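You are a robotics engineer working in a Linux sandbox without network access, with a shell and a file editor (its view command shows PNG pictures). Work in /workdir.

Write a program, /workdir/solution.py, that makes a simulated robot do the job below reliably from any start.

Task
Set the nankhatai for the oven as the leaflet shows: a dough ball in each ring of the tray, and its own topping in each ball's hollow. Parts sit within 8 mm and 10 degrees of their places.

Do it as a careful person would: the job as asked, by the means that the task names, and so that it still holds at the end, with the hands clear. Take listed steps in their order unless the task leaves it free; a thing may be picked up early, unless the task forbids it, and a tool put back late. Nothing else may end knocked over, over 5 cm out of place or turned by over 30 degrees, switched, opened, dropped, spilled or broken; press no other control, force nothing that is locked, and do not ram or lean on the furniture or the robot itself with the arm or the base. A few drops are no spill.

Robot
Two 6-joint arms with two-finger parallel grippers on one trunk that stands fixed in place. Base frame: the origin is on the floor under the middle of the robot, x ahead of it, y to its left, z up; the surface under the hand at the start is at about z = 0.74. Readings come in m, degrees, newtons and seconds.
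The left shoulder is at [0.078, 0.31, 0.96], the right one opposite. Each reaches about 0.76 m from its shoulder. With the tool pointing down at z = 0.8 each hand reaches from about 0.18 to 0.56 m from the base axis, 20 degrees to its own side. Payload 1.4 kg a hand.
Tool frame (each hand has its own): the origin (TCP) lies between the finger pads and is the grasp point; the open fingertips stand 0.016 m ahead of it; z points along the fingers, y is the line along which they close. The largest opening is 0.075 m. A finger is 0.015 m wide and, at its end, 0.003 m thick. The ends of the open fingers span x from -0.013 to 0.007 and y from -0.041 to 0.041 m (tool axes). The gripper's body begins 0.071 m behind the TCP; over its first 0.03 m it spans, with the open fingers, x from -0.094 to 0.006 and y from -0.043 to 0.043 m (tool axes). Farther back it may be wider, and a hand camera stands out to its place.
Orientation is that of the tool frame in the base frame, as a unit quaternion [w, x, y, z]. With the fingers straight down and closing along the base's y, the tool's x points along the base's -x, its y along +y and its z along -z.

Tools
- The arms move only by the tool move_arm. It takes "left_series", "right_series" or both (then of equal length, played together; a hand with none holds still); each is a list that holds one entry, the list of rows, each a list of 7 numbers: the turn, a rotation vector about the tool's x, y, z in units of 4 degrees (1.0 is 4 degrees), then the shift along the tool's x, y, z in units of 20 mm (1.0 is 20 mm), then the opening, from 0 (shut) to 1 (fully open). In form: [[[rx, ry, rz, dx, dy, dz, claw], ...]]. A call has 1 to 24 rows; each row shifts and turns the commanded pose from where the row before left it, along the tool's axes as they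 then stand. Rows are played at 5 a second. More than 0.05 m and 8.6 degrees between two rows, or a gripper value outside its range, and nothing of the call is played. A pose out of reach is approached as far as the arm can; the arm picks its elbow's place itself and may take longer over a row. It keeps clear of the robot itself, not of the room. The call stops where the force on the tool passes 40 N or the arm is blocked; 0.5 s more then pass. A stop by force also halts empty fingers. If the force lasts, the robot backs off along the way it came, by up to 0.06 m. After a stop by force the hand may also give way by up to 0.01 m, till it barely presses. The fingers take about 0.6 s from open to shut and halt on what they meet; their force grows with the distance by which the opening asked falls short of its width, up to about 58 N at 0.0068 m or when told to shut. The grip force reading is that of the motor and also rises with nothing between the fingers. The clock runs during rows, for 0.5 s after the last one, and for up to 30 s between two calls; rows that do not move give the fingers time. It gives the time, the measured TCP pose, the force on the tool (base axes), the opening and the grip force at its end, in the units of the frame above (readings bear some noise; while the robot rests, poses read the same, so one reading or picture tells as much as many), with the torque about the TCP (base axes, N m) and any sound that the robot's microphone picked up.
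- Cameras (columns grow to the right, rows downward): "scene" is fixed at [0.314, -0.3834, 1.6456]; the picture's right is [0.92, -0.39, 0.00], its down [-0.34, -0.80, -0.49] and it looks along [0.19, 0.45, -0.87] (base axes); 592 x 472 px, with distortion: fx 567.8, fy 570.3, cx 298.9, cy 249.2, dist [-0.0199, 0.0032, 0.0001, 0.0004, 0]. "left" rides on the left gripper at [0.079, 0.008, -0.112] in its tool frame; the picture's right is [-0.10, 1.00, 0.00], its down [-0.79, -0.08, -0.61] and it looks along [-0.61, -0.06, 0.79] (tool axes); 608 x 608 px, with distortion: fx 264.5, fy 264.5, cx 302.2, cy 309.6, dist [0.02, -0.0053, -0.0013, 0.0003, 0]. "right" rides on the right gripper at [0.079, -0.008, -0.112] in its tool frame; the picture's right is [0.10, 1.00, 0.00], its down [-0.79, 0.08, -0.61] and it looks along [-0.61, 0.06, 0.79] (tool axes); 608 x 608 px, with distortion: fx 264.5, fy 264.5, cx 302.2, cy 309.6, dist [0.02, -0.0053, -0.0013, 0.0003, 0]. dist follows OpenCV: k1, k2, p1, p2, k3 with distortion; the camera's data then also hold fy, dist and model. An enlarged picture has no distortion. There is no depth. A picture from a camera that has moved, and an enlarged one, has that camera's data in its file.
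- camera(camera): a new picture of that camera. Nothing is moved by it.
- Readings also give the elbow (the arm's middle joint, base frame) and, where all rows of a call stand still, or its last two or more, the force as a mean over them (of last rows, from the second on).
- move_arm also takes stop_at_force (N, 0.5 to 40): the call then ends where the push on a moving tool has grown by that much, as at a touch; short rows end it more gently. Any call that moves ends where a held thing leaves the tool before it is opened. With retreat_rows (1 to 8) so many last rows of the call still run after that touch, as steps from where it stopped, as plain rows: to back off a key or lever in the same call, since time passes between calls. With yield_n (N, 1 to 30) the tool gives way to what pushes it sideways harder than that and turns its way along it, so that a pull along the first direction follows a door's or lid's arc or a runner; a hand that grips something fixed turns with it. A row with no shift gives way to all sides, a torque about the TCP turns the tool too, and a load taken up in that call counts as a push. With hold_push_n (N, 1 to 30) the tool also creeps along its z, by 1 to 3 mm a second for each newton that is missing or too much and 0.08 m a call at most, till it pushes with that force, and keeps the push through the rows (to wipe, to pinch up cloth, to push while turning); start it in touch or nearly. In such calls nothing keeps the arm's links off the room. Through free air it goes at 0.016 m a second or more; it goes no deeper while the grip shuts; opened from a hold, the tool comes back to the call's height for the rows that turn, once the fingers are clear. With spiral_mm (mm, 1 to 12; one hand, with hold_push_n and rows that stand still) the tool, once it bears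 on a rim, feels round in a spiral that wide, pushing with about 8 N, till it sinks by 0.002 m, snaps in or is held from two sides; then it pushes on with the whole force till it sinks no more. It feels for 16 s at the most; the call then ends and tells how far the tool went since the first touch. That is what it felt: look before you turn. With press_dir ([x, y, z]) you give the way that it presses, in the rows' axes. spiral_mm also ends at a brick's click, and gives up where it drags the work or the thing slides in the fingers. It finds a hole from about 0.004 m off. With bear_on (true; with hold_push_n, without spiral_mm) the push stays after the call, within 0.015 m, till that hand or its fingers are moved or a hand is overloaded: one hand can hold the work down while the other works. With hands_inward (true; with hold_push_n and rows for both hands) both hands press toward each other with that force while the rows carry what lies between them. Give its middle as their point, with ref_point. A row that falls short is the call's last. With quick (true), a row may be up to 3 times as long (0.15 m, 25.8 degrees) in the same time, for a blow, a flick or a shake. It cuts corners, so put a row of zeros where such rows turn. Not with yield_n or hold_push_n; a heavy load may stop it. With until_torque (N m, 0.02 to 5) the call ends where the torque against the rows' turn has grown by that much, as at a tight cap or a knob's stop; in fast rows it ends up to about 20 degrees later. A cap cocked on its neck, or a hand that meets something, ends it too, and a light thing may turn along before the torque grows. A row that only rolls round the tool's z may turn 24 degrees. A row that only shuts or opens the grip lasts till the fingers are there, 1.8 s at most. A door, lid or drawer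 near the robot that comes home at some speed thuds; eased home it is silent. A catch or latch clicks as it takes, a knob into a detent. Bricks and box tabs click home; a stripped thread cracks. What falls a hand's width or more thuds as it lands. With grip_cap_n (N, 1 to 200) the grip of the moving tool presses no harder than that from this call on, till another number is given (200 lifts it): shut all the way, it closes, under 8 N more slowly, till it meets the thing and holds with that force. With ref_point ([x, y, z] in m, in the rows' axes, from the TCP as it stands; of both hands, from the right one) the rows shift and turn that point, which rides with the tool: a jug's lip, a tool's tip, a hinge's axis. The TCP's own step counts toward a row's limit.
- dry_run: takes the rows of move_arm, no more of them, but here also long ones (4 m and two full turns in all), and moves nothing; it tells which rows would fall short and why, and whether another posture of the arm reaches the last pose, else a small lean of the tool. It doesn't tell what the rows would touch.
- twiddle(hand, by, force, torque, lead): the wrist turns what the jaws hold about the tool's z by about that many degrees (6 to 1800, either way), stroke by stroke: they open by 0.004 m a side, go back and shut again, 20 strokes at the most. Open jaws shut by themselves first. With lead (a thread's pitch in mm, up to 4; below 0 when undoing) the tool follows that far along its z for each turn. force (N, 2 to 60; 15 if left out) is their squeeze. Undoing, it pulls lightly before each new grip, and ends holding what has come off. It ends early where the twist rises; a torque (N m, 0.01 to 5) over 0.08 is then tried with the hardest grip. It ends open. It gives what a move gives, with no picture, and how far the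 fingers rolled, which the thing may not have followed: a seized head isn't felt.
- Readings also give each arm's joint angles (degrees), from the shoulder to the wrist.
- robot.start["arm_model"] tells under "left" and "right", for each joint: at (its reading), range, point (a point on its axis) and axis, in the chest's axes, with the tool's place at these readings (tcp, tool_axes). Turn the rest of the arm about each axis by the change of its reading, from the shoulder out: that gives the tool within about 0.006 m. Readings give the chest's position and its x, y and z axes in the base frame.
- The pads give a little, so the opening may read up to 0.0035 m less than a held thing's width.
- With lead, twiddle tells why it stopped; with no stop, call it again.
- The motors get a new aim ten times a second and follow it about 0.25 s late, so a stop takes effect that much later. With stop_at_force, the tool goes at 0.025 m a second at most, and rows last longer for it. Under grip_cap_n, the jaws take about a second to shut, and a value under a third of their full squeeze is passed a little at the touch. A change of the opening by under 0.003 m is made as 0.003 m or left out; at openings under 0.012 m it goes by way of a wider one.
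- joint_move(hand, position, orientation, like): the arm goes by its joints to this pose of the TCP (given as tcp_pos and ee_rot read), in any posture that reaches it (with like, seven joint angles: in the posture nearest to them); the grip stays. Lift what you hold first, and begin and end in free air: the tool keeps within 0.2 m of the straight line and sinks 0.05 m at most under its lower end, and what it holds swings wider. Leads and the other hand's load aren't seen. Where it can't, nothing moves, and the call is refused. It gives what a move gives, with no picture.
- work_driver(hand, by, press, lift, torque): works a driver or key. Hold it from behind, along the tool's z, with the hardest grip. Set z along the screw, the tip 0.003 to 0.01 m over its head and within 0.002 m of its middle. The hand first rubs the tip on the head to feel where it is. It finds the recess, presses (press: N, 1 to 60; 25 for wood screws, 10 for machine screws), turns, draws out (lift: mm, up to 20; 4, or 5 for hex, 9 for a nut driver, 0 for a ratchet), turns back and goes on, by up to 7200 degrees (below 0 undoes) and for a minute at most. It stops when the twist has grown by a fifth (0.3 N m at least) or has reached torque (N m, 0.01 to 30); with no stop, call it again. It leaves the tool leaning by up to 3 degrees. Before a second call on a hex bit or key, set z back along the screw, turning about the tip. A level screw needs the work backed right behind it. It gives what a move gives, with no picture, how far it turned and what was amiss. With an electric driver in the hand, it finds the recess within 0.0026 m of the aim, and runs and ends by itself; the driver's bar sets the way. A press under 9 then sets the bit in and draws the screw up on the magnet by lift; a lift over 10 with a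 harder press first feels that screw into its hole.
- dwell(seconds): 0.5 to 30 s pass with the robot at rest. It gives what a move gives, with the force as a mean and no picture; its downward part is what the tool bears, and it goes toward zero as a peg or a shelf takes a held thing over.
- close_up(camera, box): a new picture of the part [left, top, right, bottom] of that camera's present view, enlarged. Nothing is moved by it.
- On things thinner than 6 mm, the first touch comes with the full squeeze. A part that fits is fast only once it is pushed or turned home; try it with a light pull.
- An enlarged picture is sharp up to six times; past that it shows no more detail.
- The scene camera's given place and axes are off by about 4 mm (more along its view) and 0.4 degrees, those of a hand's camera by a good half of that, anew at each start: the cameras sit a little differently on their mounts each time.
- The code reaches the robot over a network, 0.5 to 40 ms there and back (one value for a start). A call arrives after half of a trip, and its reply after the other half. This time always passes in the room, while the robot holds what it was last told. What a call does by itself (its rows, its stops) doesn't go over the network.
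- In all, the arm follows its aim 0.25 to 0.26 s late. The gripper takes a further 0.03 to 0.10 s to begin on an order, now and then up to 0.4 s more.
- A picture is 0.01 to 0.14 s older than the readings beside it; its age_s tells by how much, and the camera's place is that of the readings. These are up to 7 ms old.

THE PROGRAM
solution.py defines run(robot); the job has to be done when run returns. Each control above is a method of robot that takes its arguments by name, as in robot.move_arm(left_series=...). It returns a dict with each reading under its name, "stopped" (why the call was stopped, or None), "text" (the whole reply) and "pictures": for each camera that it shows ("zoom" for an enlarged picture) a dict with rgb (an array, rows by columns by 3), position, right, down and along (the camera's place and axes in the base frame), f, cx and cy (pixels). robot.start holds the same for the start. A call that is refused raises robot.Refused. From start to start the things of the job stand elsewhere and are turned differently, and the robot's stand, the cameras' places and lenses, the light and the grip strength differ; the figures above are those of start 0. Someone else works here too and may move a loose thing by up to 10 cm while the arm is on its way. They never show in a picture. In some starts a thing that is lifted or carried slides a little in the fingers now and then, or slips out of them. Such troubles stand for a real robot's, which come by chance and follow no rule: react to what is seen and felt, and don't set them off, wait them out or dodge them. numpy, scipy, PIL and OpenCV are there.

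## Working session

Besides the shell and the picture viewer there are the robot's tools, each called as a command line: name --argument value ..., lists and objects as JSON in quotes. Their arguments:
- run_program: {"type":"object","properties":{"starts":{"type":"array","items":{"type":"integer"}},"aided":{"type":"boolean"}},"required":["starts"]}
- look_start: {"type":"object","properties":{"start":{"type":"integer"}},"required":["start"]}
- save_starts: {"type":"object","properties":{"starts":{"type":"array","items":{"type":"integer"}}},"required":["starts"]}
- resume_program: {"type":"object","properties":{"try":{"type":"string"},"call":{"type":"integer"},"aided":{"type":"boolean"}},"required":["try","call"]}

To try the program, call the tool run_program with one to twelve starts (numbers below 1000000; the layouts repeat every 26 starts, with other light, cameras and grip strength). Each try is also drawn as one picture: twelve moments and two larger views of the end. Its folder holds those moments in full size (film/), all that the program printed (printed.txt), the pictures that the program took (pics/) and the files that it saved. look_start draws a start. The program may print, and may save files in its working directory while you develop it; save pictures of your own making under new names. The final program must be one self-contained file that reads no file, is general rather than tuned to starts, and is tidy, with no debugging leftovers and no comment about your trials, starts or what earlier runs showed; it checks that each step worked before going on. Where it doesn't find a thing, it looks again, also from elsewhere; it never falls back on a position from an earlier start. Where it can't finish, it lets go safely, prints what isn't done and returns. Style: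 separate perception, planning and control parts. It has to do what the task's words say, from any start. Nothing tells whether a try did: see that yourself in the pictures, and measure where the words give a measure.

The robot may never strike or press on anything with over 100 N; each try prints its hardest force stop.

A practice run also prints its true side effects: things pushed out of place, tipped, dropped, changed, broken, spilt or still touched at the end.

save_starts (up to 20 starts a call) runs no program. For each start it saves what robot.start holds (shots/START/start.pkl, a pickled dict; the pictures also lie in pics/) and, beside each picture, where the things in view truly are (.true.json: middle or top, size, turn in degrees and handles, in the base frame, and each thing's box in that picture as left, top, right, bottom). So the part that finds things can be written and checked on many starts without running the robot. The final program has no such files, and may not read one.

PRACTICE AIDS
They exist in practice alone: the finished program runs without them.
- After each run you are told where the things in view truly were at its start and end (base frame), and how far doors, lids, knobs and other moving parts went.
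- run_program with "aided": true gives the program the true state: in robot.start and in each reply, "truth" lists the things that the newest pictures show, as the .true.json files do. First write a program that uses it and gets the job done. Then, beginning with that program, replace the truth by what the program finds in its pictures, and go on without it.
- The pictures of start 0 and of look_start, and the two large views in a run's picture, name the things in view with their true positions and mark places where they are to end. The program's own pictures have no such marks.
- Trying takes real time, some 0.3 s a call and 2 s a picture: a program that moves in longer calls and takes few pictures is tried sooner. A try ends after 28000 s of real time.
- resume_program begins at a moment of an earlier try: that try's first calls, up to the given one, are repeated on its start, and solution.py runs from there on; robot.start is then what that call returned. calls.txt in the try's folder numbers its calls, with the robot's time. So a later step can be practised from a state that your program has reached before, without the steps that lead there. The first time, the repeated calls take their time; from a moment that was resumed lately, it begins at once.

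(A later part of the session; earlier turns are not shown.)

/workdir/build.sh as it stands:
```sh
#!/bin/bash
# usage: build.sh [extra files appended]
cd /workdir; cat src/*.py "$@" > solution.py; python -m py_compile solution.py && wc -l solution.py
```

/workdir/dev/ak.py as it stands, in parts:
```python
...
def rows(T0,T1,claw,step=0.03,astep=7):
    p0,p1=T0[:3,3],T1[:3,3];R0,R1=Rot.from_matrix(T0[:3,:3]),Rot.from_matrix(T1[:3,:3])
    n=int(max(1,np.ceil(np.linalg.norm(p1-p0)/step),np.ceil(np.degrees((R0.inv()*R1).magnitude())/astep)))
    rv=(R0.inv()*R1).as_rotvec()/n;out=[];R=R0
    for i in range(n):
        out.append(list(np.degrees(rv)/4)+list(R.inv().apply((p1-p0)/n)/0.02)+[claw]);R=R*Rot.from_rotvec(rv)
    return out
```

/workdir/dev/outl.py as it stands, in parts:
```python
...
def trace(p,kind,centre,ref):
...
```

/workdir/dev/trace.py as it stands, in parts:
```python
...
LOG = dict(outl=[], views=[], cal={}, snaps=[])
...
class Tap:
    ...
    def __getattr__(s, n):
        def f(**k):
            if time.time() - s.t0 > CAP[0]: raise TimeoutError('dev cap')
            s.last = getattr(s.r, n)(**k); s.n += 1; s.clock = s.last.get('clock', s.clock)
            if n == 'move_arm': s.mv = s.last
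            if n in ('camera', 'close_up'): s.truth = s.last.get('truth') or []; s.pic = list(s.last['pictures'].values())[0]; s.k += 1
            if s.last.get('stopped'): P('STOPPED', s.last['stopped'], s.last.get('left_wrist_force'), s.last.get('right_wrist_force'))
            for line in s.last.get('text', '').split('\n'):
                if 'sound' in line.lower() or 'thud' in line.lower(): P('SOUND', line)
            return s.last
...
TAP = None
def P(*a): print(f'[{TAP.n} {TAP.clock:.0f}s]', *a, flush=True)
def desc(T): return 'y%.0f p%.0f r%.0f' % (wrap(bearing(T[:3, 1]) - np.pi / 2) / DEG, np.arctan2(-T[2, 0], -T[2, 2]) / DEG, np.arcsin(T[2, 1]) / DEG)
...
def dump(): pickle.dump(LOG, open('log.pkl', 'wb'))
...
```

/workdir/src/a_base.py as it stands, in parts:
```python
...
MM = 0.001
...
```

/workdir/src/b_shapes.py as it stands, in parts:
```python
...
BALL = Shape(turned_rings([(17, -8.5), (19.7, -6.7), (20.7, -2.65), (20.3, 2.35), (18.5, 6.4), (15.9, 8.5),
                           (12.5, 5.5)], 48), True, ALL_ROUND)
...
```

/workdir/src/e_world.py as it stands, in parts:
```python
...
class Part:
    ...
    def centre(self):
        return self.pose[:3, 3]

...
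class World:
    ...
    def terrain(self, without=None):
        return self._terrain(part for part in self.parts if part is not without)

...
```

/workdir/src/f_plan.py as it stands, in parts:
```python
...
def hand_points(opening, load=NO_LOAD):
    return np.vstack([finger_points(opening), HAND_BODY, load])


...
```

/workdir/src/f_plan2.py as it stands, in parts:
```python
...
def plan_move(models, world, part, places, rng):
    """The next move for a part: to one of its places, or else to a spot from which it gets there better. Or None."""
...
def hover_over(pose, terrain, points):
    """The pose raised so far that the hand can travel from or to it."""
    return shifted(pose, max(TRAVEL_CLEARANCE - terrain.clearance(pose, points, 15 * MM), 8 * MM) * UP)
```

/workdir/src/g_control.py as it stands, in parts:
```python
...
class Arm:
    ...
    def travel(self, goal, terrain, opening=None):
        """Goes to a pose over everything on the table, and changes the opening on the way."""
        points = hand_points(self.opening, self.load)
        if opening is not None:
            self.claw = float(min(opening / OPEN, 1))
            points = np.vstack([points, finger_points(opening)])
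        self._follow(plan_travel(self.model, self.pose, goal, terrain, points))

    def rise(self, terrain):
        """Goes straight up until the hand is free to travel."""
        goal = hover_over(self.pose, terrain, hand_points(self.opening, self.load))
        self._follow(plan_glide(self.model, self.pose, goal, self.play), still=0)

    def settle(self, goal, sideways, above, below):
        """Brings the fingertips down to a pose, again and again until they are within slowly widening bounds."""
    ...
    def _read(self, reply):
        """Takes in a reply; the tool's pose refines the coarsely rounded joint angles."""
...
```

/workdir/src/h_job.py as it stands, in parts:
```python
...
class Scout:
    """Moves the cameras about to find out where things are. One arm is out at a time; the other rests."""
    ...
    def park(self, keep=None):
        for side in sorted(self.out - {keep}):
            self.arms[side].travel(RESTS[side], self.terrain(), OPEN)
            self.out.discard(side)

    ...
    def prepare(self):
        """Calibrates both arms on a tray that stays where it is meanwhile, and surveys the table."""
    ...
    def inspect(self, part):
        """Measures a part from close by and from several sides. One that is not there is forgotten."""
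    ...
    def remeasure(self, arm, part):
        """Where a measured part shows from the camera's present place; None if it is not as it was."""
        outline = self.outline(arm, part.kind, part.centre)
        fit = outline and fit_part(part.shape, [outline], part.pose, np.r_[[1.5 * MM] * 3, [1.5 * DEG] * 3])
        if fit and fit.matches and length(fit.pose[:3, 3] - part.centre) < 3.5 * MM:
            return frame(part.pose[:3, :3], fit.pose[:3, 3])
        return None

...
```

```bash
cd /workdir && for s in 6 18 2 7 23 11; do echo == $s; grep -A7 -E "(cardamom|cocoa) cap|STOPPED" runs/017_start$s/printed.txt | grep -E "cap|N\(|lifted|STOPPED" | grep -v "^\[[0-9]* [0-9]*s\] [0-9]" | cut -c1-150 | awk '/(cherry|almond|pistachio) cap/{exit} {printf "%s%s", ($0 ~ /^\[/ ? "\n" : " |"), $0} END{print ""}' | sed 's/([0-9.]*s)//g; s/  */ /g'; done
```

```text
== 6

[87 191s] STOPPED stopped in row 1 (left hand): the held thing left the tool; the commanded pose is now the measured one [0.4, -0.4, -0.1] [0.2, 1.0, 
[90 194s] STOPPED stopped in row 1 (left hand): the held thing left the tool; the commanded pose is now the measured one [0.1, 0.6, 0.2] [-0.2, 0.4, 0
[96 200s] STOPPED stopped in row 1 (left hand): the held thing left the tool; the commanded pose is now the measured one [0.4, -0.3, -0.4] [0.3, 0.4, 
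[99 204s] STOPPED stopped in row 1 (left hand): the held thing left the tool; the commanded pose is now the measured one [-0.2, -0.2, 0.4] [0.1, 0.1, 
[100 205s] cardamom cap 200 | 40.4:40.2/0.4N 40.4:40.2/0.0N | 38.4:38.2/1.6NSTOP 38.4:38.2/1.0N | 37.4:37.4/1.5NSTOP 37.4:37.4/1.3N | 36.4:36.7/1.7N 36.4:36.7/2.5N | 35.4:34.7/3.3NSTOP 35.4:34.7/2.9N | 34.4:32.4/6.1NSTOP 34.4:34.3/0.0N
[118 225s] cardamom cap 4 | 40.4:41.3/0.0N 40.4:41.3/0.0N | 38.4:38.6/0.1N 38.4:38.6/0.1N | 37.4:38.6/0.1N 37.4:38.6/0.0N | 36.4:36.7/0.0N 36.4:36.7/0.1N | 35.4:35.5/0.0N 35.4:35.5/0.1N | 34.4:35.5/0.1N 34.4:35.5/0.0N
[120 227s] lifted 0.0355 0.0
[130 244s] STOPPED stopped in row 1 (left hand): the force on the tool passed its limit at 40 N (the readings are from after the stop); the commanded 
[149 276s] STOPPED stopped in row 1 (left hand): the held thing left the tool; the commanded pose is now the measured one [0.2, 0.7, 0.3] [-0.3, 0.1, 
[156 284s] STOPPED stopped in row 1 (left hand): the held thing left the tool; the commanded pose is now the measured one [0.7, -0.6, 1.0] [0.1, 0.6, 
[158 286s] STOPPED stopped in row 1 (left hand): the held thing left the tool; the commanded pose is now the measured one [-2.3, -0.8, 0.7] [0.3, 0.6,
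[159 288s] cocoa cap 4 | 40.4:40.6/0.8N 40.4:40.6/0.2N | 38.4:37.4/2.2N 38.4:37.1/2.6N | 37.4:37.4/0.1NSTOP 37.4:37.4/0.8N | 36.4:35.9/1.3N 36.4:35.9/1.4N | 35.4:34.7/7.8N 35.4:35.9/2.1NSTOP | 34.4:32.8/4.9NSTOP 34.4:33.9/0.4N
[161 290s] lifted 0.0339 1.0
== 18

[87 193s] STOPPED stopped in row 1 (left hand): the held thing left the tool; the commanded pose is now the measured one [-1.5, -0.4, 0.8] [2.3, 0.1, 
[91 196s] STOPPED stopped in row 1 (left hand): the held thing left the tool; the commanded pose is now the measured one [-0.4, 0.0, -0.4] [0.4, -0.1,
[93 198s] STOPPED stopped in row 1 (left hand): the held thing left the tool; the commanded pose is now the measured one [0.0, -0.1, -0.2] [0.0, -0.4,
[96 202s] STOPPED stopped in row 1 (left hand): the held thing left the tool; the commanded pose is now the measured one [0.4, -0.2, -0.5] [-0.2, -0.2
[100 206s] cardamom cap 200 | 40.4:40.0/0.7N 40.4:40.0/0.3N | 38.4:38.4/0.6NSTOP 38.4:38.4/0.8N | 37.4:37.5/1.0N 37.4:37.5/0.5NSTOP | 36.4:35.0/2.7NSTOP 36.4:35.0/3.1N | 35.4:35.4/2.1NSTOP 35.4:35.4/2.1N | 34.4:35.0/2.7N 34.4:35.0/2.6N
[105 211s] STOPPED stopped in row 1 (left hand): the held thing left the tool; the commanded pose is now the measured one [-0.2, -0.1, 0.3] [0.5, -0.7
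[109 214s] STOPPED stopped in row 1 (left hand): the held thing left the tool; the commanded pose is now the measured one [0.8, -0.8, -1.0] [0.1, 0.0,
[112 217s] STOPPED stopped in row 2 (left hand): the held thing left the tool; the commanded pose is now the measured one [0.5, -0.1, -0.7] [0.4, 0.1,
[117 223s] STOPPED stopped in row 1 (left hand): the held thing left the tool; the commanded pose is now the measured one [0.0, 0.4, -0.6] [-0.2, 1.6,
[118 224s] cardamom cap 4 | 40.4:40.9/0.0N 40.4:40.9/0.1N | 38.4:38.4/2.0NSTOP 38.4:38.4/1.6N | 37.4:37.3/6.6N 37.4:36.1/2.4NSTOP | 36.4:37.3/3.7N 36.4:36.3/0.0NSTOP | 35.4:35.7/2.1N 35.4:35.7/1.5N | 34.4:33.6/44.2NSTOP 34.4:34.7/0.0N
[120 226s] lifted 0.0347 0.1
[143 261s] STOPPED stopped in row 1 (left hand): the held thing left the tool; the commanded pose is now the measured one [-0.5, 0.1, 1.9] [-0.6, -0.1
[145 263s] STOPPED stopped in row 1 (left hand): the held thing left the tool; the commanded pose is now the measured one [0.3, 0.4, 0.1] [0.4, 0.0, -
[152 271s] cocoa cap 4 | 40.4:39.8/1.1N 40.4:39.8/0.9N | 38.4:37.0/3.1N 38.4:38.9/0.3N | 37.4:37.5/1.6N 37.4:37.5/1.1NSTOP | 36.4:33.8/3.5NSTOP 36.4:36.1/0.2N | 35.4:35.2/7.8N 35.4:33.8/1.9N | 34.4:34.0/3.8N 34.4:33.6/1.6N
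[154 273s] lifted 0.0336 1.9
== 2

[87 189s] STOPPED stopped in row 1 (left hand): the held thing left the tool; the commanded pose is now the measured one [-2.6, -0.5, 1.2] [1.7, 0.5, 
[93 194s] STOPPED stopped in row 1 (left hand): the held thing left the tool; the commanded pose is now the measured one [0.0, 0.1, 1.2] [0.0, 0.1, 0.
[99 201s] STOPPED stopped in row 1 (left hand): the held thing left the tool; the commanded pose is now the measured one [-2.0, -0.2, 0.1] [1.3, -0.9,
[100 202s] cardamom cap 200 | 40.4:39.9/0.1N 40.4:39.9/0.1N | 38.4:38.2/1.4NSTOP 38.4:38.4/1.8N | 37.4:37.8/2.3N 37.4:37.8/1.5N | 36.4:35.3/2.6NSTOP 36.4:35.3/3.4N | 35.4:35.7/2.0N 35.4:35.7/1.7N | 34.4:34.2/3.7NSTOP 34.4:34.2/3.3N
[108 211s] STOPPED stopped in row 1 (left hand): the held thing left the tool; the commanded pose is now the measured one [1.0, 0.5, -0.1] [-0.5, -1.1
[111 214s] STOPPED stopped in row 1 (left hand): the held thing left the tool; the commanded pose is now the measured one [1.0, -0.3, -0.1] [0.8, 0.5,
[115 218s] STOPPED stopped in row 1 (left hand): the held thing left the tool; the commanded pose is now the measured one [-0.2, -0.2, 0.2] [-0.5, -0.
[115 218s] cardamom cap 4 | 40.4:41.2/0.1N 40.4:41.2/0.1N | 38.4:38.6/2.3N 38.4:38.6/2.4N | 37.4:37.2/2.4NSTOP 37.4:37.2/2.3N | 36.4:35.9/1.9NSTOP 36.4:35.9/1.9N | 35.4:35.1/11.4N 35.4:33.6/7.2NSTOP
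[117 220s] lifted 0.0355 0.1
[143 265s] STOPPED stopped in row 1 (left hand): the held thing left the tool; the commanded pose is now the measured one [-1.3, -0.8, 2.5] [0.2, 0.0,
[146 268s] STOPPED stopped in row 1 (left hand): the held thing left the tool; the commanded pose is now the measured one [-0.1, 0.5, 0.3] [0.4, 1.0, 
[149 272s] STOPPED stopped in row 1 (left hand): the held thing left the tool; the commanded pose is now the measured one [1.2, -0.2, 0.1] [0.4, -0.5,
[155 279s] STOPPED stopped in row 1 (left hand): the held thing left the tool; the commanded pose is now the measured one [-0.6, 0.9, 0.5] [0.3, -0.4,
[156 280s] cocoa cap 4 | 40.4:40.5/0.3N 40.4:40.5/0.5N | 38.4:37.2/1.9NSTOP 38.4:37.2/1.4N | 37.4:37.0/1.9NSTOP 37.4:37.0/1.7N | 36.4:36.3/1.7NSTOP 36.4:36.5/0.4N | 35.4:35.7/0.3N 35.4:35.7/0.5N | 34.4:34.2/1.1NSTOP 34.4:34.2/1.1N
[158 282s] lifted 0.0342 1.2
== 7

[85 189s] STOPPED stopped in row 1 (left hand): the held thing left the tool; the commanded pose is now the measured one [-2.8, -0.5, 0.9] [0.4, 0.7, 
[89 192s] STOPPED stopped in row 1 (left hand): the held thing left the tool; the commanded pose is now the measured one [-0.1, 0.0, 0.0] [0.2, 0.7, -
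[92 195s] STOPPED stopped in row 1 (left hand): the held thing left the tool; the commanded pose is now the measured one [0.7, 0.9, -0.2] [-1.0, -0.1,
[97 200s] STOPPED stopped in row 1 (left hand): the held thing left the tool; the commanded pose is now the measured one [2.7, -0.2, 0.4] [-0.1, -0.3,
[98 201s] cardamom cap 200 | 40.4:40.3/0.1N 40.4:40.3/0.6N | 38.4:38.3/0.8NSTOP 38.4:38.3/1.1N | 37.4:37.6/0.6N 37.4:37.6/1.3NSTOP | 36.4:37.0/1.5N 36.4:46.2/0.0NSTOP | 35.4:35.6/2.7N 35.4:35.6/2.3N | 34.4:33.3/5.5NSTOP 34.4:34.7/0.6N
[116 221s] cardamom cap 4 | 40.4:39.6/0.0N 40.4:39.6/0.0N | 38.4:39.6/0.0N 38.4:39.6/0.1N | 37.4:38.6/0.1N 37.4:38.6/0.1N | 36.4:35.6/0.9N 36.4:35.6/0.4N | 35.4:36.6/0.1N 35.4:36.6/0.1N | 34.4:32.7/1.4N 34.4:32.7/1.1N
[118 223s] lifted 0.0327 0.8
[145 265s] STOPPED stopped in row 1 (left hand): the held thing left the tool; the commanded pose is now the measured one [2.1, -0.9, 0.4] [-0.3, 0.5,
[146 266s] STOPPED stopped in row 1 (left hand): the held thing left the tool; the commanded pose is now the measured one [1.2, -0.4, 0.1] [-0.1, -0.5
[149 269s] cocoa cap 4 | 40.4:38.9/0.6N 40.4:38.9/1.3N | 38.4:37.3/4.4N 38.4:39.6/0.1N | 37.4:36.3/1.9N 37.4:36.3/1.9N | 36.4:37.0/2.7N 36.4:37.0/1.3N | 35.4:35.3/0.0NSTOP 35.4:35.3/0.1NSTOP | 34.4:33.7/2.1N 34.4:33.7/1.6N
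[151 271s] lifted 0.0337 1.5
== 23

[92 206s] STOPPED stopped in row 1 (left hand): the held thing left the tool; the commanded pose is now the measured one [0.3, 1.6, 0.0] [-0.2, 1.2, 0
[95 209s] STOPPED stopped in row 1 (left hand): the held thing left the tool; the commanded pose is now the measured one [0.3, 1.2, 0.1] [0.2, 0.2, 0.
[101 216s] STOPPED stopped in row 1 (left hand): the held thing left the tool; the commanded pose is now the measured one [-1.1, 0.2, -0.5] [-0.5, -0.
[105 220s] cardamom cap 200 | 40.4:40.1/0.7N 40.4:40.1/0.1N | 38.4:38.2/1.2NSTOP 38.4:38.2/0.8N | 37.4:37.4/1.6NSTOP 37.4:37.4/1.5N | 36.4:36.7/1.3N 36.4:36.7/1.7N | 35.4:35.2/2.6NSTOP 35.4:35.2/2.5N | 34.4:34.8/3.2N 34.4:34.8/3.1N
[117 232s] STOPPED stopped in row 1 (left hand): the held thing left the tool; the commanded pose is now the measured one [0.1, -0.4, -0.1] [0.3, 0.0,
[120 235s] STOPPED stopped in row 1 (left hand): the held thing left the tool; the commanded pose is now the measured one [0.2, 0.2, 1.2] [-0.3, 0.4, 
[123 238s] cardamom cap 4 | 40.4:38.9/0.8N 40.4:38.9/1.0N | 38.4:38.1/0.9N 38.4:38.1/1.4N | 37.4:36.7/1.8N 37.4:36.7/1.3N | 36.4:36.4/1.8N 36.4:36.4/2.1NSTOP | 35.4:35.4/4.8N 35.4:35.0/2.9NSTOP | 34.4:34.9/4.5N 34.4:34.8/4.1N
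[125 240s] lifted 0.0348 3.8
[148 276s] STOPPED stopped in row 1 (left hand): the held thing left the tool; the commanded pose is now the measured one [-0.3, 0.4, 0.6] [0.1, 0.2, 
[151 280s] STOPPED stopped in row 1 (left hand): the held thing left the tool; the commanded pose is now the measured one [0.4, -0.7, 0.2] [1.0, 1.0, 
[155 284s] STOPPED stopped in row 2 (left hand): the held thing left the tool; the commanded pose is now the measured one [-0.3, 0.1, -0.4] [0.0, 0.1,
[155 284s] cocoa cap 4 | 40.4:40.8/0.1N 40.4:40.8/0.1N | 38.4:37.3/1.4N 38.4:37.3/1.3N | 37.4:36.5/5.3N 37.4:36.0/2.8N | 36.4:35.7/2.2NSTOP 36.4:35.7/2.7N | 35.4:33.0/4.8NSTOP 35.4:35.9/2.6N | 34.4:36.4/1.1N 34.4:34.9/1.7NSTOP
[157 286s] lifted 0.0349 0.1
[229 401s] STOPPED stopped in row 1 (right hand): the held thing left the tool; the commanded pose is now the measured one [0.8, 0.7, -0.7] [-0.8, -1.
== 11

[86 193s] STOPPED stopped in row 1 (left hand): the held thing left the tool; the commanded pose is now the measured one [-2.1, -1.4, 1.2] [1.7, -0.6,
[90 196s] STOPPED stopped in row 1 (left hand): the held thing left the tool; the commanded pose is now the measured one [-0.7, 0.3, -0.2] [0.6, 0.2, 
[92 198s] STOPPED stopped in row 1 (left hand): the held thing left the tool; the commanded pose is now the measured one [0.4, 0.0, 0.9] [0.4, -0.2, 0
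[95 201s] STOPPED stopped in row 1 (left hand): the held thing left the tool; the commanded pose is now the measured one [1.3, 0.0, 0.4] [-0.6, -0.6, 
[98 204s] STOPPED stopped in row 1 (left hand): the held thing left the tool; the commanded pose is now the measured one [0.9, -0.4, 0.2] [-0.7, 0.7, 
[99 205s] cardamom cap 200 | 40.4:40.1/0.7N 40.4:40.1/0.7N | 38.4:38.2/1.2NSTOP 38.4:38.2/0.7N | 37.4:37.6/0.9N 37.4:37.6/1.3NSTOP | 36.4:35.7/2.4NSTOP 36.4:35.9/2.8N | 35.4:34.9/2.9NSTOP 35.4:34.9/3.2N | 34.4:33.8/0.8NSTOP 34.4:34.2/1.0N
[113 220s] STOPPED stopped in row 1 (left hand): the held thing left the tool; the commanded pose is now the measured one [0.3, 0.0, 0.2] [-0.5, -0.1,
[117 225s] cardamom cap 4 | 40.4:41.2/0.1N 40.4:41.2/0.1N | 38.4:38.2/0.1N 38.4:38.2/0.0N | 37.4:38.2/0.0N 37.4:38.2/0.1N | 36.4:35.3/0.8N 36.4:35.3/0.7N | 35.4:35.5/0.7NSTOP 35.4:35.5/0.7N | 34.4:34.2/7.5N 34.4:33.0/1.7N
[119 227s] lifted 0.033 1.8
[138 260s] STOPPED stopped in row 1 (left hand): the held thing left the tool; the commanded pose is now the measured one [2.0, 1.2, 0.2] [0.4, -0.2, 
[139 261s] STOPPED stopped in row 1 (left hand): the held thing left the tool; the commanded pose is now the measured one [-1.5, -0.4, 1.0] [-0.5, 0.0
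[141 263s] STOPPED stopped in row 1 (left hand): the held thing left the tool; the commanded pose is now the measured one [0.2, 0.2, 0.2] [0.3, 0.5, 0
[145 267s] STOPPED stopped in row 1 (left hand): the held thing left the tool; the commanded pose is now the measured one [0.4, 0.1, 0.5] [0.5, 0.0, 0
[148 270s] STOPPED stopped in row 2 (left hand): the held thing left the tool; the commanded pose is now the measured one [0.3, 0.5, 0.1] [-0.3, -0.8,
[151 273s] cocoa cap 4 | 40.4:40.9/0.1N 40.4:40.9/0.1N | 38.4:36.7/1.5NSTOP 38.4:36.7/1.9NSTOP | 37.4:35.5/2.3NSTOP 37.4:37.8/1.3N | 36.4:35.9/5.3N 36.4:35.5/2.4NSTOP | 35.4:35.7/6.2N 35.4:35.1/3.0NSTOP | 34.4:35.3/4.2N 34.4:34.9/2.9N
[153 275s] lifted 0.0349 3.3
[210 371s] STOPPED stopped in row 1 (right hand): the held thing left the tool; the commanded pose is now the measured one [0.4, 0.0, -1.0] [-1.9, -1.
```

```bash
cd /workdir && for s in 6 19; do echo == $s; grep -E "opening 0.0" runs/014_start$s/printed.txt | sed 's/.*-> //; s/calls //; s/grip //' | tr '\n' ';' ; echo; done; grep -B8 -A3 "130 244s" runs/017_start6/printed.txt | cut -c1-250
```

```text
== 6
33.9 2 3.3s 3.7;32.8 3 4.1s 6.2;34.7 2 3.3s 3.5;34.3 3 4.0s 3.9;34.7 2 3.3s 3.4;33.9 2 3.3s 4.0;34.3 2 3.2s 3.7;34.7 2 3.5s 3.0;34.3 2 3.3s 4.3;27.7 4 6.2s 7.2;33.9 2 3.3s 4.1;34.3 3 4.2s 3.8;34.7 2 3.3s 3.3;34.3 2 3.3s 4.4;33.5 2 3.5s 4.7;34.3 3 4.0s 3.7;33.9 2 3.3s 3.8;34.7 2 3.1s 3.3;34.7 2 3.3s 2.7;34.3 4 5.0s 4.5;34.7 3 4.8s 3.7;33.5 2 3.3s 3.2;34.3 3 4.0s 4.2;34.7 2 3.3s 2.6;34.3 2 3.3s 4.4;28.5 4 6.2s 7.2;33.9 3 4.0s 3.7;34.7 2 3.4s 3.2;34.3 2 3.3s 3.6;33.5 3 4.1s 4.8;33.9 3 4.0s 4.0;35.5 2 3.1s 3.0;33.1 3 4.8s 5.4;33.5 3 4.1s 5.5;34.7 2 3.3s 2.4;33.9 2 3.3s 3.8;34.7 2 3.3s 3.2;34.3 3 4.2s 3.8;34.7 2 3.3s 3.2;33.9 2 3.3s 4.2;33.5 3 4.2s 4.2;33.1 3 4.0s 4.8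;34.7 2 3.2s 3.8;33.9 2 3.3s 3.7;34.3 2 3.3s 4.7;33.5 3 4.2s 4.8;33.5 3 4.1s 4.8;33.9 2 3.2s 3.7;33.5 2 3.5s 4.2;33.5 3 4.2s 4.4;
== 19
35.0 2 3.3s 3.5;34.9 2 3.3s 3.8;34.7 2 3.4s 4.1;32.5 3 4.3s 6.7;34.3 2 3.0s 2.8;33.5 3 3.9s 4.7;34.6 2 3.0s 3.7;33.6 3 3.9s 4.7;34.6 2 3.3s 3.7;34.6 2 3.0s 2.6;34.6 2 3.3s 3.9;34.8 2 3.2s 3.5;34.6 2 3.2s 3.4;34.0 3 4.1s 3.9;32.6 3 4.2s 5.8;34.0 3 4.0s 4.8;34.9 2 3.0s 2.8;34.7 2 3.1s 3.5;34.0 2 3.3s 4.1;34.4 2 3.2s 3.9;34.9 2 3.2s 2.9;34.7 2 3.0s 3.5;34.0 2 3.3s 4.5;34.9 2 3.2s 3.6;34.8 2 3.3s 3.4;34.7 2 3.2s 3.2;34.1 3 4.2s 4.5;34.9 2 3.4s 3.2;34.2 3 3.9s 3.7;35.0 2 3.2s 3.2;34.2 2 3.3s 4.3;33.7 2 3.5s 5.3;34.7 2 3.2s 3.0;34.0 3 3.9s 4.3;34.9 2 3.2s 3.6;34.7 2 3.0s 3.5;34.1 3 3.9s 4.0;34.9 2 3.2s 3.2;34.2 3 3.9s 4.5;23.8 4 6.5s 7.1;34.0 3 4.0s 4.4;34.8 2 3.3s 3.3;34.0 2 3.2s 3.8;34.9 2 3.2s 3.2;34.0 2 3.2s 4.3;33.8 2 3.2s 3.6;34.8 2 3.2s 3.7;34.8 2 3.0s 3.7;34.8 2 3.0s 3.5;34.2 2 3.3s 3.9;34.9 2 3.2s 3.3;
   38.4:38.6/0.1N(1.1s) 38.4:38.6/0.1N(1.2s)
   37.4:38.6/0.1N(1.3s) 37.4:38.6/0.0N(1.2s)
   36.4:36.7/0.0N(1.2s) 36.4:36.7/0.1N(1.1s)
   35.4:35.5/0.0N(1.4s) 35.4:35.5/0.1N(1.1s)
   34.4:35.5/0.1N(1.6s) 34.4:35.5/0.0N(1.1s)
[120 227s] lifted 0.0355 0.0
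[121 227s] []
[129 244s]   settle False calls 8 miss [ 1.7  1.0  5.9] rot [ 0.6 -0.2 -0.1] elbow 78 F [-4.2, -2.3, 8.7]
[130 244s] STOPPED stopped in row 1 (left hand): the force on the tool passed its limit at 40 N (the readings are from after the stop); the commanded pose is now the measured one [-0.3, 0.1, 0.3] [0.0, 0.2, -0.8]
[130 244s] 48.4:48.8/0.1N(0.9s)STOP
[136 255s] inspect cocoa [ 429.9  336.3  756.5] t0 yaw0 79 | err [-0.4 -0.3  0.5] true t0 dyaw 0 
[136 255s] PLAN cocoa left w41.4 gap9.0 y83 p-0 r-0 r0.04 -> ring None [ 280.0  300.0  748.5] t0 yaw-165 y-83 p-0 r-0 drop 0.8 risk 0.29 1.3s
[138 261s]   remeasure cocoa [ 0.3  1.2 -1.2] 99 | err [-0.1  0.9 -0.7] true t0 dyaw 0
```

```bash
cd /workdir && python - <<'E'
p='dev/trace.py';s=open(p).read()
s=s.replace("def P(*a): print(f'[{TAP.n} {TAP.clock:.0f}s]', *a, flush=True)","OUT = open('trace.txt', 'w')\ndef P(*a): print(f'[{TAP.n} {TAP.clock:.0f}s]', *a, flush=True, file=OUT)")
s=s.replace("P('STOPPED', s.last['stopped'], s.last.get('left_wrist_force'), s.last.get('right_wrist_force'))","P('STOPPED', s.last['stopped'][:90])")
open(p,'w').write(s)
E
cat > dev/exp8.py <<'E'
def call(arm, rows, **k):
    r = arm.robot.move_arm(**{arm.side + '_series': [rows]}, **k); arm._read(r); arm.claw = rows[-1][6]
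    if r['stopped']: arm.aim = arm.joints
    return (round(arm.opening * 1000, 1), r[arm.side + '_grip_force'], bool(r['stopped']), r['clock'])
def rest(arm, t=0.5):
    r = arm.robot.dwell(seconds=t); arm._read(r); return (round(arm.opening * 1000, 1), r[arm.side + '_grip_force'], False, r['clock'])
def row(w, dz=0): return [0, 0, 0, 0, 0, dz, w / 75]
STRATS = {
 'cap1': lambda a, w0: [call(a, [row(0)], grip_cap_n=1), rest(a)],
 'cap2': lambda a, w0: [call(a, [row(0)], grip_cap_n=2), rest(a)],
 'pos37': lambda a, w0: [call(a, [row(37)], grip_cap_n=200), rest(a)],
 'cap1.5pos36': lambda a, w0: [call(a, [row(36)], grip_cap_n=1.5), rest(a)],
 'ramp36.5': lambda a, w0: [call(a, [row(w, 0.002 * (-1) ** i) for i, w in enumerate([*np.linspace(w0, 36.5, 7)[1:], 36.5, 36.5])], grip_cap_n=200), rest(a)],
}
def _run(robot):
    s = Scout(robot); s.prepare(); w = s.world; models = [a.model for a in s.arms.values()]; LOG['grips'] = []
    balls = sorted([p for p in w.parts if p.shape is BALL], key=lambda p: p.centre[0])[:5]
    names = list(STRATS); rng = np.random.default_rng(int(robot.start['left_tcp_pos'][0] * 1e5)); rng.shuffle(names)
    for part, name in zip(balls, names):
        if part not in w.parts: continue
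        s.inspect(part)
        if not part.exact: continue
        mv = plan_move(models, w, part, {}, s.rng)
        if mv is None: continue
        arm = s.arm(mv.side); g = mv.grasp; T = w.terrain()
        arm.travel(hover_over(part.pose @ g.holds, T, hand_points(g.openings)), T, g.openings)
        seen = s.remeasure(arm, part)
        if seen is None: continue
        arm.settle(seen @ g.holds, 1.5 * MM, 1.5 * MM, 1.2 * MM); out = []; w0 = float(g.openings) * 1000
        for k in range(22):
            c = TAP.clock; res = STRATS[name](arm, w0); w0 = rng.uniform(47.4, float(g.openings) * 1000 + 0.01)
            out.append((c, res, call(arm, [row(w0)])))
        LOG['grips'].append((name, part.kind, part.centre, out)); dump()
        print(name, part.kind, np.round(part.centre[:2], 3) * 1000)
        arm.rise(T)
    s.park()
E
./build.sh dev/trace.py dev/exp8.py
```

```text
2046 solution.py
```

run_program --starts '[30,32,34,36,38,41]' --aided true

```text
start 30: the program ran to its end; ended at 713 s after 453 calls; force stops 0; side effects: bt round0 broken; bt round2 broken; bt round3 broken; bt round7 broken; picture: runs/018_start30/film.png
truly, at the start (base frame, m): lined oven tray middle [0.527, 0.248, 0.746], turned -89.0 degrees; cardamom dough ball middle [0.538, 0.541, 0.756], turned -96.0 degrees; whole almond middle [0.424, -0.135, 0.746], turned -80.0 degrees; cardamom dough ball middle [0.604, 0.459, 0.756], turned -96.0 degrees; whole almond middle [0.438, 0.033, 0.752], turned -38.0 degrees; cardamom dough ball middle [0.427, 0.623, 0.755], turned -118.0 degrees; whole almond middle [0.574, -0.047, 0.752], turned 149.0 degrees; rose dough ball middle [0.447, 0.46, 0.756], turned -27.0 degrees; candied cherry middle [0.492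, -0.144, 0.755], turned 13.0 degrees; rose dough ball middle [0.546, 0.614, 0.756], turned -96.0 degrees; candied cherry middle [0.51, 0.064, 0.748], turned -158.0 degrees; rose dough ball middle [0.612, 0.533, 0.756], turned -96.0 degrees; candied cherry middle [0.583, -0.108, 0.755], turned 95.0 degrees; cocoa dough ball middle [0.619, 0.607, 0.756], turned -96.0 degrees; pistachio kernel middle [0.526, -0.131, 0.753], turned -65.0 degrees; cocoa dough ball middle [0.435, 0.562, 0.756], turned 176.0 degrees
truly, at the end (base frame, m): lined oven tray middle [0.527, 0.248, 0.746], turned -89.0 degrees; cardamom dough ball middle [0.543, 0.543, 0.756], turned -93.0 degrees; whole almond middle [0.424, -0.135, 0.746], turned -80.0 degrees; cardamom dough ball middle [0.609, 0.461, 0.756], turned -96.0 degrees; whole almond middle [0.438, 0.033, 0.752], turned -38.0 degrees; cardamom dough ball middle [0.414, 0.628, 0.748], turned -124.0 degrees; whole almond middle [0.574, -0.047, 0.752], turned 149.0 degrees; rose dough ball middle [0.451, 0.461, 0.756], turned -27.0 degrees; candied cherry middle [0.492, -0.144, 0.755], turned 13.0 degrees; rose dough ball middle [0.551, 0.616, 0.756], turned -96.0 degrees; candied cherry middle [0.51, 0.064, 0.748], turned -158.0 degrees; rose dough ball middle [0.617, 0.535, 0.756], turned -96.0 degrees; candied cherry middle [0.583, -0.108, 0.755], turned 95.0 degrees; cocoa dough ball middle [0.625, 0.608, 0.756], turned -96.0 degrees; pistachio kernel middle [0.526, -0.131, 0.753], turned -65.0 degrees; cocoa dough ball middle [0.439, 0.565, 0.756], turned 175.0 degrees
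ramp36.5 cardamom [ 437.0  616.0]
cap1.5pos36 cocoa [ 444.0  556.0]
cap2 rose [ 457.0  454.0]
pos37 cocoa [ 544.0  463.0]
cap1 cardamom [ 552.0  536.0]

start 32: the program ran to its end; ended at 677 s after 453 calls; force stops 0; side effects: bt round2 broken; bt round3 broken; bt round4 broken; picture: runs/018_start32/film.png
truly, at the start (base frame, m): lined oven tray middle [0.54, 0.125, 0.746], turned -90.0 degrees; cardamom dough ball middle [0.54, 0.384, 0.756], turned -131.0 degrees; whole almond middle [0.518, -0.049, 0.752], turned 20.0 degrees; cardamom dough ball middle [0.609, 0.346, 0.756], turned -90.0 degrees; whole almond middle [0.575, -0.1, 0.752], turned 93.0 degrees; cardamom dough ball middle [0.461, 0.494, 0.756], turned -90.0 degrees; whole almond middle [0.595, -0.211, 0.752], turned -1.0 degrees; rose dough ball middle [0.52, 0.525, 0.756], turned -7.0 degrees; candied cherry middle [0.431, -0.051, 0.755], turned -140.0 degrees; rose dough ball middle [0.534, 0.455, 0.756], turned -127.0 degrees; candied cherry middle [0.494, -0.157, 0.755], turned 55.0 degrees; rose dough ball middle [0.609, 0.42, 0.756], turned -90.0 degrees; candied cherry middle [0.421, -0.204, 0.755], turned 30.0 degrees; cocoa dough ball middle [0.622, 0.482, 0.756], turned -7.0 degrees; pistachio kernel middle [0.563, -0.21, 0.753], turned -87.0 degrees; cocoa dough ball middle [0.43, 0.334, 0.756], turned -32.0 degrees
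truly, at the end (base frame, m): lined oven tray middle [0.54, 0.125, 0.746], turned -90.0 degrees; cardamom dough ball middle [0.538, 0.383, 0.756], turned -131.0 degrees; whole almond middle [0.518, -0.049, 0.752], turned 20.0 degrees; cardamom dough ball middle [0.608, 0.344, 0.756], turned -89.0 degrees; whole almond middle [0.575, -0.1, 0.752], turned 93.0 degrees; cardamom dough ball middle [0.458, 0.492, 0.756], turned -89.0 degrees; whole almond middle [0.595, -0.211, 0.752], turned -1.0 degrees; rose dough ball middle [0.517, 0.522, 0.756], turned -6.0 degrees; candied cherry middle [0.431, -0.051, 0.755], turned -140.0 degrees; rose dough ball middle [0.534, 0.454, 0.756], turned -127.0 degrees; candied cherry middle [0.494, -0.157, 0.755], turned 55.0 degrees; rose dough ball middle [0.607, 0.418, 0.756], turned -89.0 degrees; candied cherry middle [0.421, -0.204, 0.755], turned 30.0 degrees; cocoa dough ball middle [0.62, 0.481, 0.756], turned -7.0 degrees; pistachio kernel middle [0.563, -0.21, 0.753], turned -87.0 degrees; cocoa dough ball middle [0.43, 0.33, 0.756], turned -28.0 degrees
cap1.5pos36 cocoa [ 420.0  332.0]
cap2 cardamom [ 451.0  492.0]
ramp36.5 rose [ 509.0  523.0]
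cap1 rose [ 523.0  453.0]
pos37 cardamom [ 528.0  379.0]

start 34: the program ran to its end; ended at 683 s after 453 calls; force stops 0; side effects: none; picture: runs/018_start34/film.png
truly, at the start (base frame, m): lined oven tray middle [0.54, 0.125, 0.746], turned -90.0 degrees; cardamom dough ball middle [0.536, 0.421, 0.756], turned -88.0 degrees; whole almond middle [0.49, -0.073, 0.752], turned 100.0 degrees; cardamom dough ball middle [0.629, 0.326, 0.756], turned -98.0 degrees; whole almond middle [0.538, -0.162, 0.752], turned 155.0 degrees; cardamom dough ball middle [0.413, 0.489, 0.755], turned -31.0 degrees; whole almond middle [0.616, -0.127, 0.752], turned 72.0 degrees; rose dough ball middle [0.465, 0.344, 0.756], turned -88.0 degrees; candied cherry middle [0.483, -0.194, 0.755], turned 2.0 degrees; rose dough ball middle [0.539, 0.527, 0.756], turned 68.0 degrees; candied cherry middle [0.415, -0.13, 0.747], turned 49.0 degrees; rose dough ball middle [0.61, 0.424, 0.756], turned -88.0 degrees; candied cherry middle [0.615, -0.044, 0.749], turned 2.0 degrees; cocoa dough ball middle [0.629, 0.516, 0.756], turned 159.0 degrees; pistachio kernel middle [0.548, -0.252, 0.745], turned -1.0 degrees; cocoa dough ball middle [0.455, 0.399, 0.756], turned -172.0 degrees
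truly, at the end (base frame, m): lined oven tray middle [0.54, 0.125, 0.746], turned -90.0 degrees; cardamom dough ball middle [0.538, 0.421, 0.756], turned -90.0 degrees; whole almond middle [0.49, -0.073, 0.752], turned 100.0 degrees; cardamom dough ball middle [0.629, 0.326, 0.756], turned -98.0 degrees; whole almond middle [0.538, -0.162, 0.752], turned 155.0 degrees; cardamom dough ball middle [0.41, 0.487, 0.754], turned -28.0 degrees; whole almond middle [0.616, -0.127, 0.752], turned 72.0 degrees; rose dough ball middle [0.466, 0.344, 0.756], turned -91.0 degrees; candied cherry middle [0.483, -0.194, 0.755], turned 2.0 degrees; rose dough ball middle [0.54, 0.528, 0.756], turned 69.0 degrees; candied cherry middle [0.415, -0.13, 0.747], turned 49.0 degrees; rose dough ball middle [0.611, 0.424, 0.756], turned -88.0 degrees; candied cherry middle [0.615, -0.044, 0.749], turned 2.0 degrees; cocoa dough ball middle [0.629, 0.516, 0.756], turned 159.0 degrees; pistachio kernel middle [0.548, -0.252, 0.745], turned -1.0 degrees; cocoa dough ball middle [0.455, 0.399, 0.756], turned -172.0 degrees
cap1 cardamom [ 420.0  492.0]
ramp36.5 cocoa [ 462.0  401.0]
cap2 rose [ 472.0  347.0]
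cap1.5pos36 cardamom [ 544.0  424.0]
pos37 rose [ 547.0  530.0]

start 36: the program ran to its end; ended at 680 s after 453 calls; force stops 0; side effects: bt round4 broken; bt round7 broken; picture: runs/018_start36/film.png
truly, at the start (base frame, m): lined oven tray middle [0.531, 0.072, 0.746], turned -90.0 degrees; cardamom dough ball middle [0.524, 0.389, 0.756], turned -15.0 degrees; whole almond middle [0.617, -0.206, 0.752], turned -37.0 degrees; cardamom dough ball middle [0.599, 0.268, 0.756], turned -146.0 degrees; whole almond middle [0.542, -0.204, 0.752], turned -39.0 degrees; cardamom dough ball middle [0.422, 0.469, 0.756], turned 167.0 degrees; whole almond middle [0.446, -0.301, 0.746], turned 2.0 degrees; rose dough ball middle [0.428, 0.267, 0.756], turned 5.0 degrees; candied cherry middle [0.467, -0.175, 0.755], turned -69.0 degrees; rose dough ball middle [0.521, 0.463, 0.756], turned -135.0 degrees; candied cherry middle [0.394, -0.227, 0.747], turned 90.0 degrees; rose dough ball middle [0.598, 0.39, 0.756], turned -90.0 degrees; candied cherry middle [0.641, -0.157, 0.747], turned 62.0 degrees; cocoa dough ball middle [0.648, 0.473, 0.756], turned 138.0 degrees; pistachio kernel middle [0.607, -0.28, 0.753], turned -82.0 degrees; cocoa dough ball middle [0.461, 0.37, 0.756], turned -90.0 degrees
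truly, at the end (base frame, m): lined oven tray middle [0.531, 0.072, 0.746], turned -90.0 degrees; cardamom dough ball middle [0.524, 0.389, 0.756], turned -15.0 degrees; whole almond middle [0.617, -0.206, 0.752], turned -37.0 degrees; cardamom dough ball middle [0.599, 0.268, 0.756], turned -146.0 degrees; whole almond middle [0.542, -0.204, 0.752], turned -39.0 degrees; cardamom dough ball middle [0.422, 0.467, 0.756], turned 165.0 degrees; whole almond middle [0.446, -0.301, 0.746], turned 2.0 degrees; rose dough ball middle [0.428, 0.267, 0.756], turned 4.0 degrees; candied cherry middle [0.467, -0.175, 0.755], turned -69.0 degrees; rose dough ball middle [0.52, 0.465, 0.756], turned -130.0 degrees; rose dough ball middle [0.598, 0.39, 0.756], turned -90.0 degrees; candied cherry middle [0.641, -0.157, 0.747], turned 62.0 degrees; cocoa dough ball middle [0.648, 0.473, 0.756], turned 138.0 degrees; pistachio kernel middle [0.607, -0.28, 0.753], turned -82.0 degrees; cocoa dough ball middle [0.461, 0.369, 0.756], turned -89.0 degrees; pistachio kernel middle [0.525, -0.332, 0.745], turned -173.0 degrees
cap1 cardamom [ 422.0  463.0]
pos37 rose [ 428.0  262.0]
ramp36.5 cocoa [ 461.0  364.0]
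cap1.5pos36 rose [ 521.0  457.0]
cap2 cocoa [ 520.0  252.0]

start 38: the program ran to its end; ended at 609 s after 389 calls; force stops 0; side effects: bt round0 broken; bt round4 broken; picture: runs/018_start38/film.png
truly, at the start (base frame, m): lined oven tray middle [0.554, 0.231, 0.746], turned -89.0 degrees; cardamom dough ball middle [0.524, 0.49, 0.756], turned 68.0 degrees; whole almond middle [0.433, 0.016, 0.752], turned -92.0 degrees; cardamom dough ball middle [0.594, 0.426, 0.756], turned -66.0 degrees; whole almond middle [0.433, -0.068, 0.752], turned 92.0 degrees; cardamom dough ball middle [0.445, 0.63, 0.756], turned -18.0 degrees; whole almond middle [0.589, -0.05, 0.752], turned -145.0 degrees; rose dough ball middle [0.454, 0.429, 0.756], turned 2.0 degrees; candied cherry middle [0.533, 0.071, 0.747], turned 45.0 degrees; rose dough ball middle [0.522, 0.615, 0.756], turned -23.0 degrees; candied cherry middle [0.529, -0.112, 0.755], turned 72.0 degrees; rose dough ball middle [0.619, 0.507, 0.756], turned 109.0 degrees; candied cherry middle [0.589, 0.01, 0.755], turned -53.0 degrees; cocoa dough ball middle [0.609, 0.594, 0.756], turned -90.0 degrees; pistachio kernel middle [0.455, 0.054, 0.745], turned 144.0 degrees; cocoa dough ball middle [0.423, 0.542, 0.756], turned 132.0 degrees
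truly, at the end (base frame, m): lined oven tray middle [0.554, 0.231, 0.746], turned -89.0 degrees; cardamom dough ball middle [0.524, 0.49, 0.756], turned 70.0 degrees; whole almond middle [0.433, 0.016, 0.752], turned -92.0 degrees; cardamom dough ball middle [0.594, 0.426, 0.756], turned -66.0 degrees; whole almond middle [0.433, -0.068, 0.752], turned 92.0 degrees; cardamom dough ball middle [0.445, 0.629, 0.756], turned -18.0 degrees; whole almond middle [0.589, -0.05, 0.752], turned -145.0 degrees; rose dough ball middle [0.472, 0.454, 0.756], turned 1.0 degrees; candied cherry middle [0.533, 0.071, 0.747], turned 45.0 degrees; rose dough ball middle [0.521, 0.617, 0.756], turned -22.0 degrees; candied cherry middle [0.529, -0.112, 0.755], turned 72.0 degrees; rose dough ball middle [0.619, 0.507, 0.756], turned 109.0 degrees; candied cherry middle [0.589, 0.01, 0.755], turned -53.0 degrees; cocoa dough ball middle [0.609, 0.594, 0.756], turned -90.0 degrees; pistachio kernel middle [0.455, 0.054, 0.745], turned 144.0 degrees; cocoa dough ball middle [0.422, 0.543, 0.756], turned 138.0 degrees
pos37 cocoa [ 426.0  544.0]
cap1 cardamom [ 448.0  632.0]
ramp36.5 rose [ 525.0  618.0]
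cap2 cardamom [ 527.0  493.0]

start 41: the program ran to its end; ended at 694 s after 457 calls; force stops 0; side effects: bt round2 broken; bt round3 broken; bt round4 broken; bt round7 broken; picture: runs/018_start41/film.png
truly, at the start (base frame, m): lined oven tray middle [0.533, 0.13, 0.746], turned -87.0 degrees; cardamom dough ball middle [0.552, 0.434, 0.756], turned 112.0 degrees; whole almond middle [0.51, -0.236, 0.752], turned 103.0 degrees; cardamom dough ball middle [0.618, 0.347, 0.756], turned -90.0 degrees; whole almond middle [0.598, -0.037, 0.744], turned -5.0 degrees; cardamom dough ball middle [0.463, 0.52, 0.756], turned -105.0 degrees; whole almond middle [0.425, -0.156, 0.752], turned 125.0 degrees; rose dough ball middle [0.422, 0.34, 0.754], turned -71.0 degrees; candied cherry middle [0.475, -0.116, 0.755], turned -41.0 degrees; rose dough ball middle [0.545, 0.495, 0.756], turned -90.0 degrees; candied cherry middle [0.518, -0.186, 0.755], turned 154.0 degrees; rose dough ball middle [0.618, 0.421, 0.756], turned -90.0 degrees; candied cherry middle [0.544, -0.272, 0.748], turned 139.0 degrees; cocoa dough ball middle [0.627, 0.517, 0.756], turned 99.0 degrees; pistachio kernel middle [0.513, -0.099, 0.753], turned -178.0 degrees; cocoa dough ball middle [0.473, 0.44, 0.756], turned 126.0 degrees
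truly, at the end (base frame, m): lined oven tray middle [0.533, 0.13, 0.746], turned -87.0 degrees; cardamom dough ball middle [0.562, 0.44, 0.756], turned 113.0 degrees; whole almond middle [0.51, -0.236, 0.752], turned 103.0 degrees; cardamom dough ball middle [0.629, 0.353, 0.756], turned -90.0 degrees; whole almond middle [0.598, -0.037, 0.744], turned -5.0 degrees; cardamom dough ball middle [0.471, 0.524, 0.756], turned -107.0 degrees; whole almond middle [0.425, -0.156, 0.752], turned 125.0 degrees; rose dough ball middle [0.416, 0.34, 0.748], turned -61.0 degrees; candied cherry middle [0.475, -0.116, 0.755], turned -41.0 degrees; rose dough ball middle [0.556, 0.501, 0.756], turned -94.0 degrees; candied cherry middle [0.518, -0.186, 0.755], turned 154.0 degrees; rose dough ball middle [0.628, 0.427, 0.756], turned -90.0 degrees; candied cherry middle [0.544, -0.272, 0.748], turned 139.0 degrees; cocoa dough ball middle [0.636, 0.523, 0.756], turned 99.0 degrees; pistachio kernel middle [0.513, -0.099, 0.753], turned -178.0 degrees; cocoa dough ball middle [0.478, 0.442, 0.756], turned 122.0 degrees
cap1 rose [ 423.0  343.0]
pos37 cardamom [ 463.0  522.0]
ramp36.5 cocoa [ 474.0  442.0]
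cap2 cocoa [ 531.0  360.0]
cap1.5pos36 rose [ 555.0  503.0]
```

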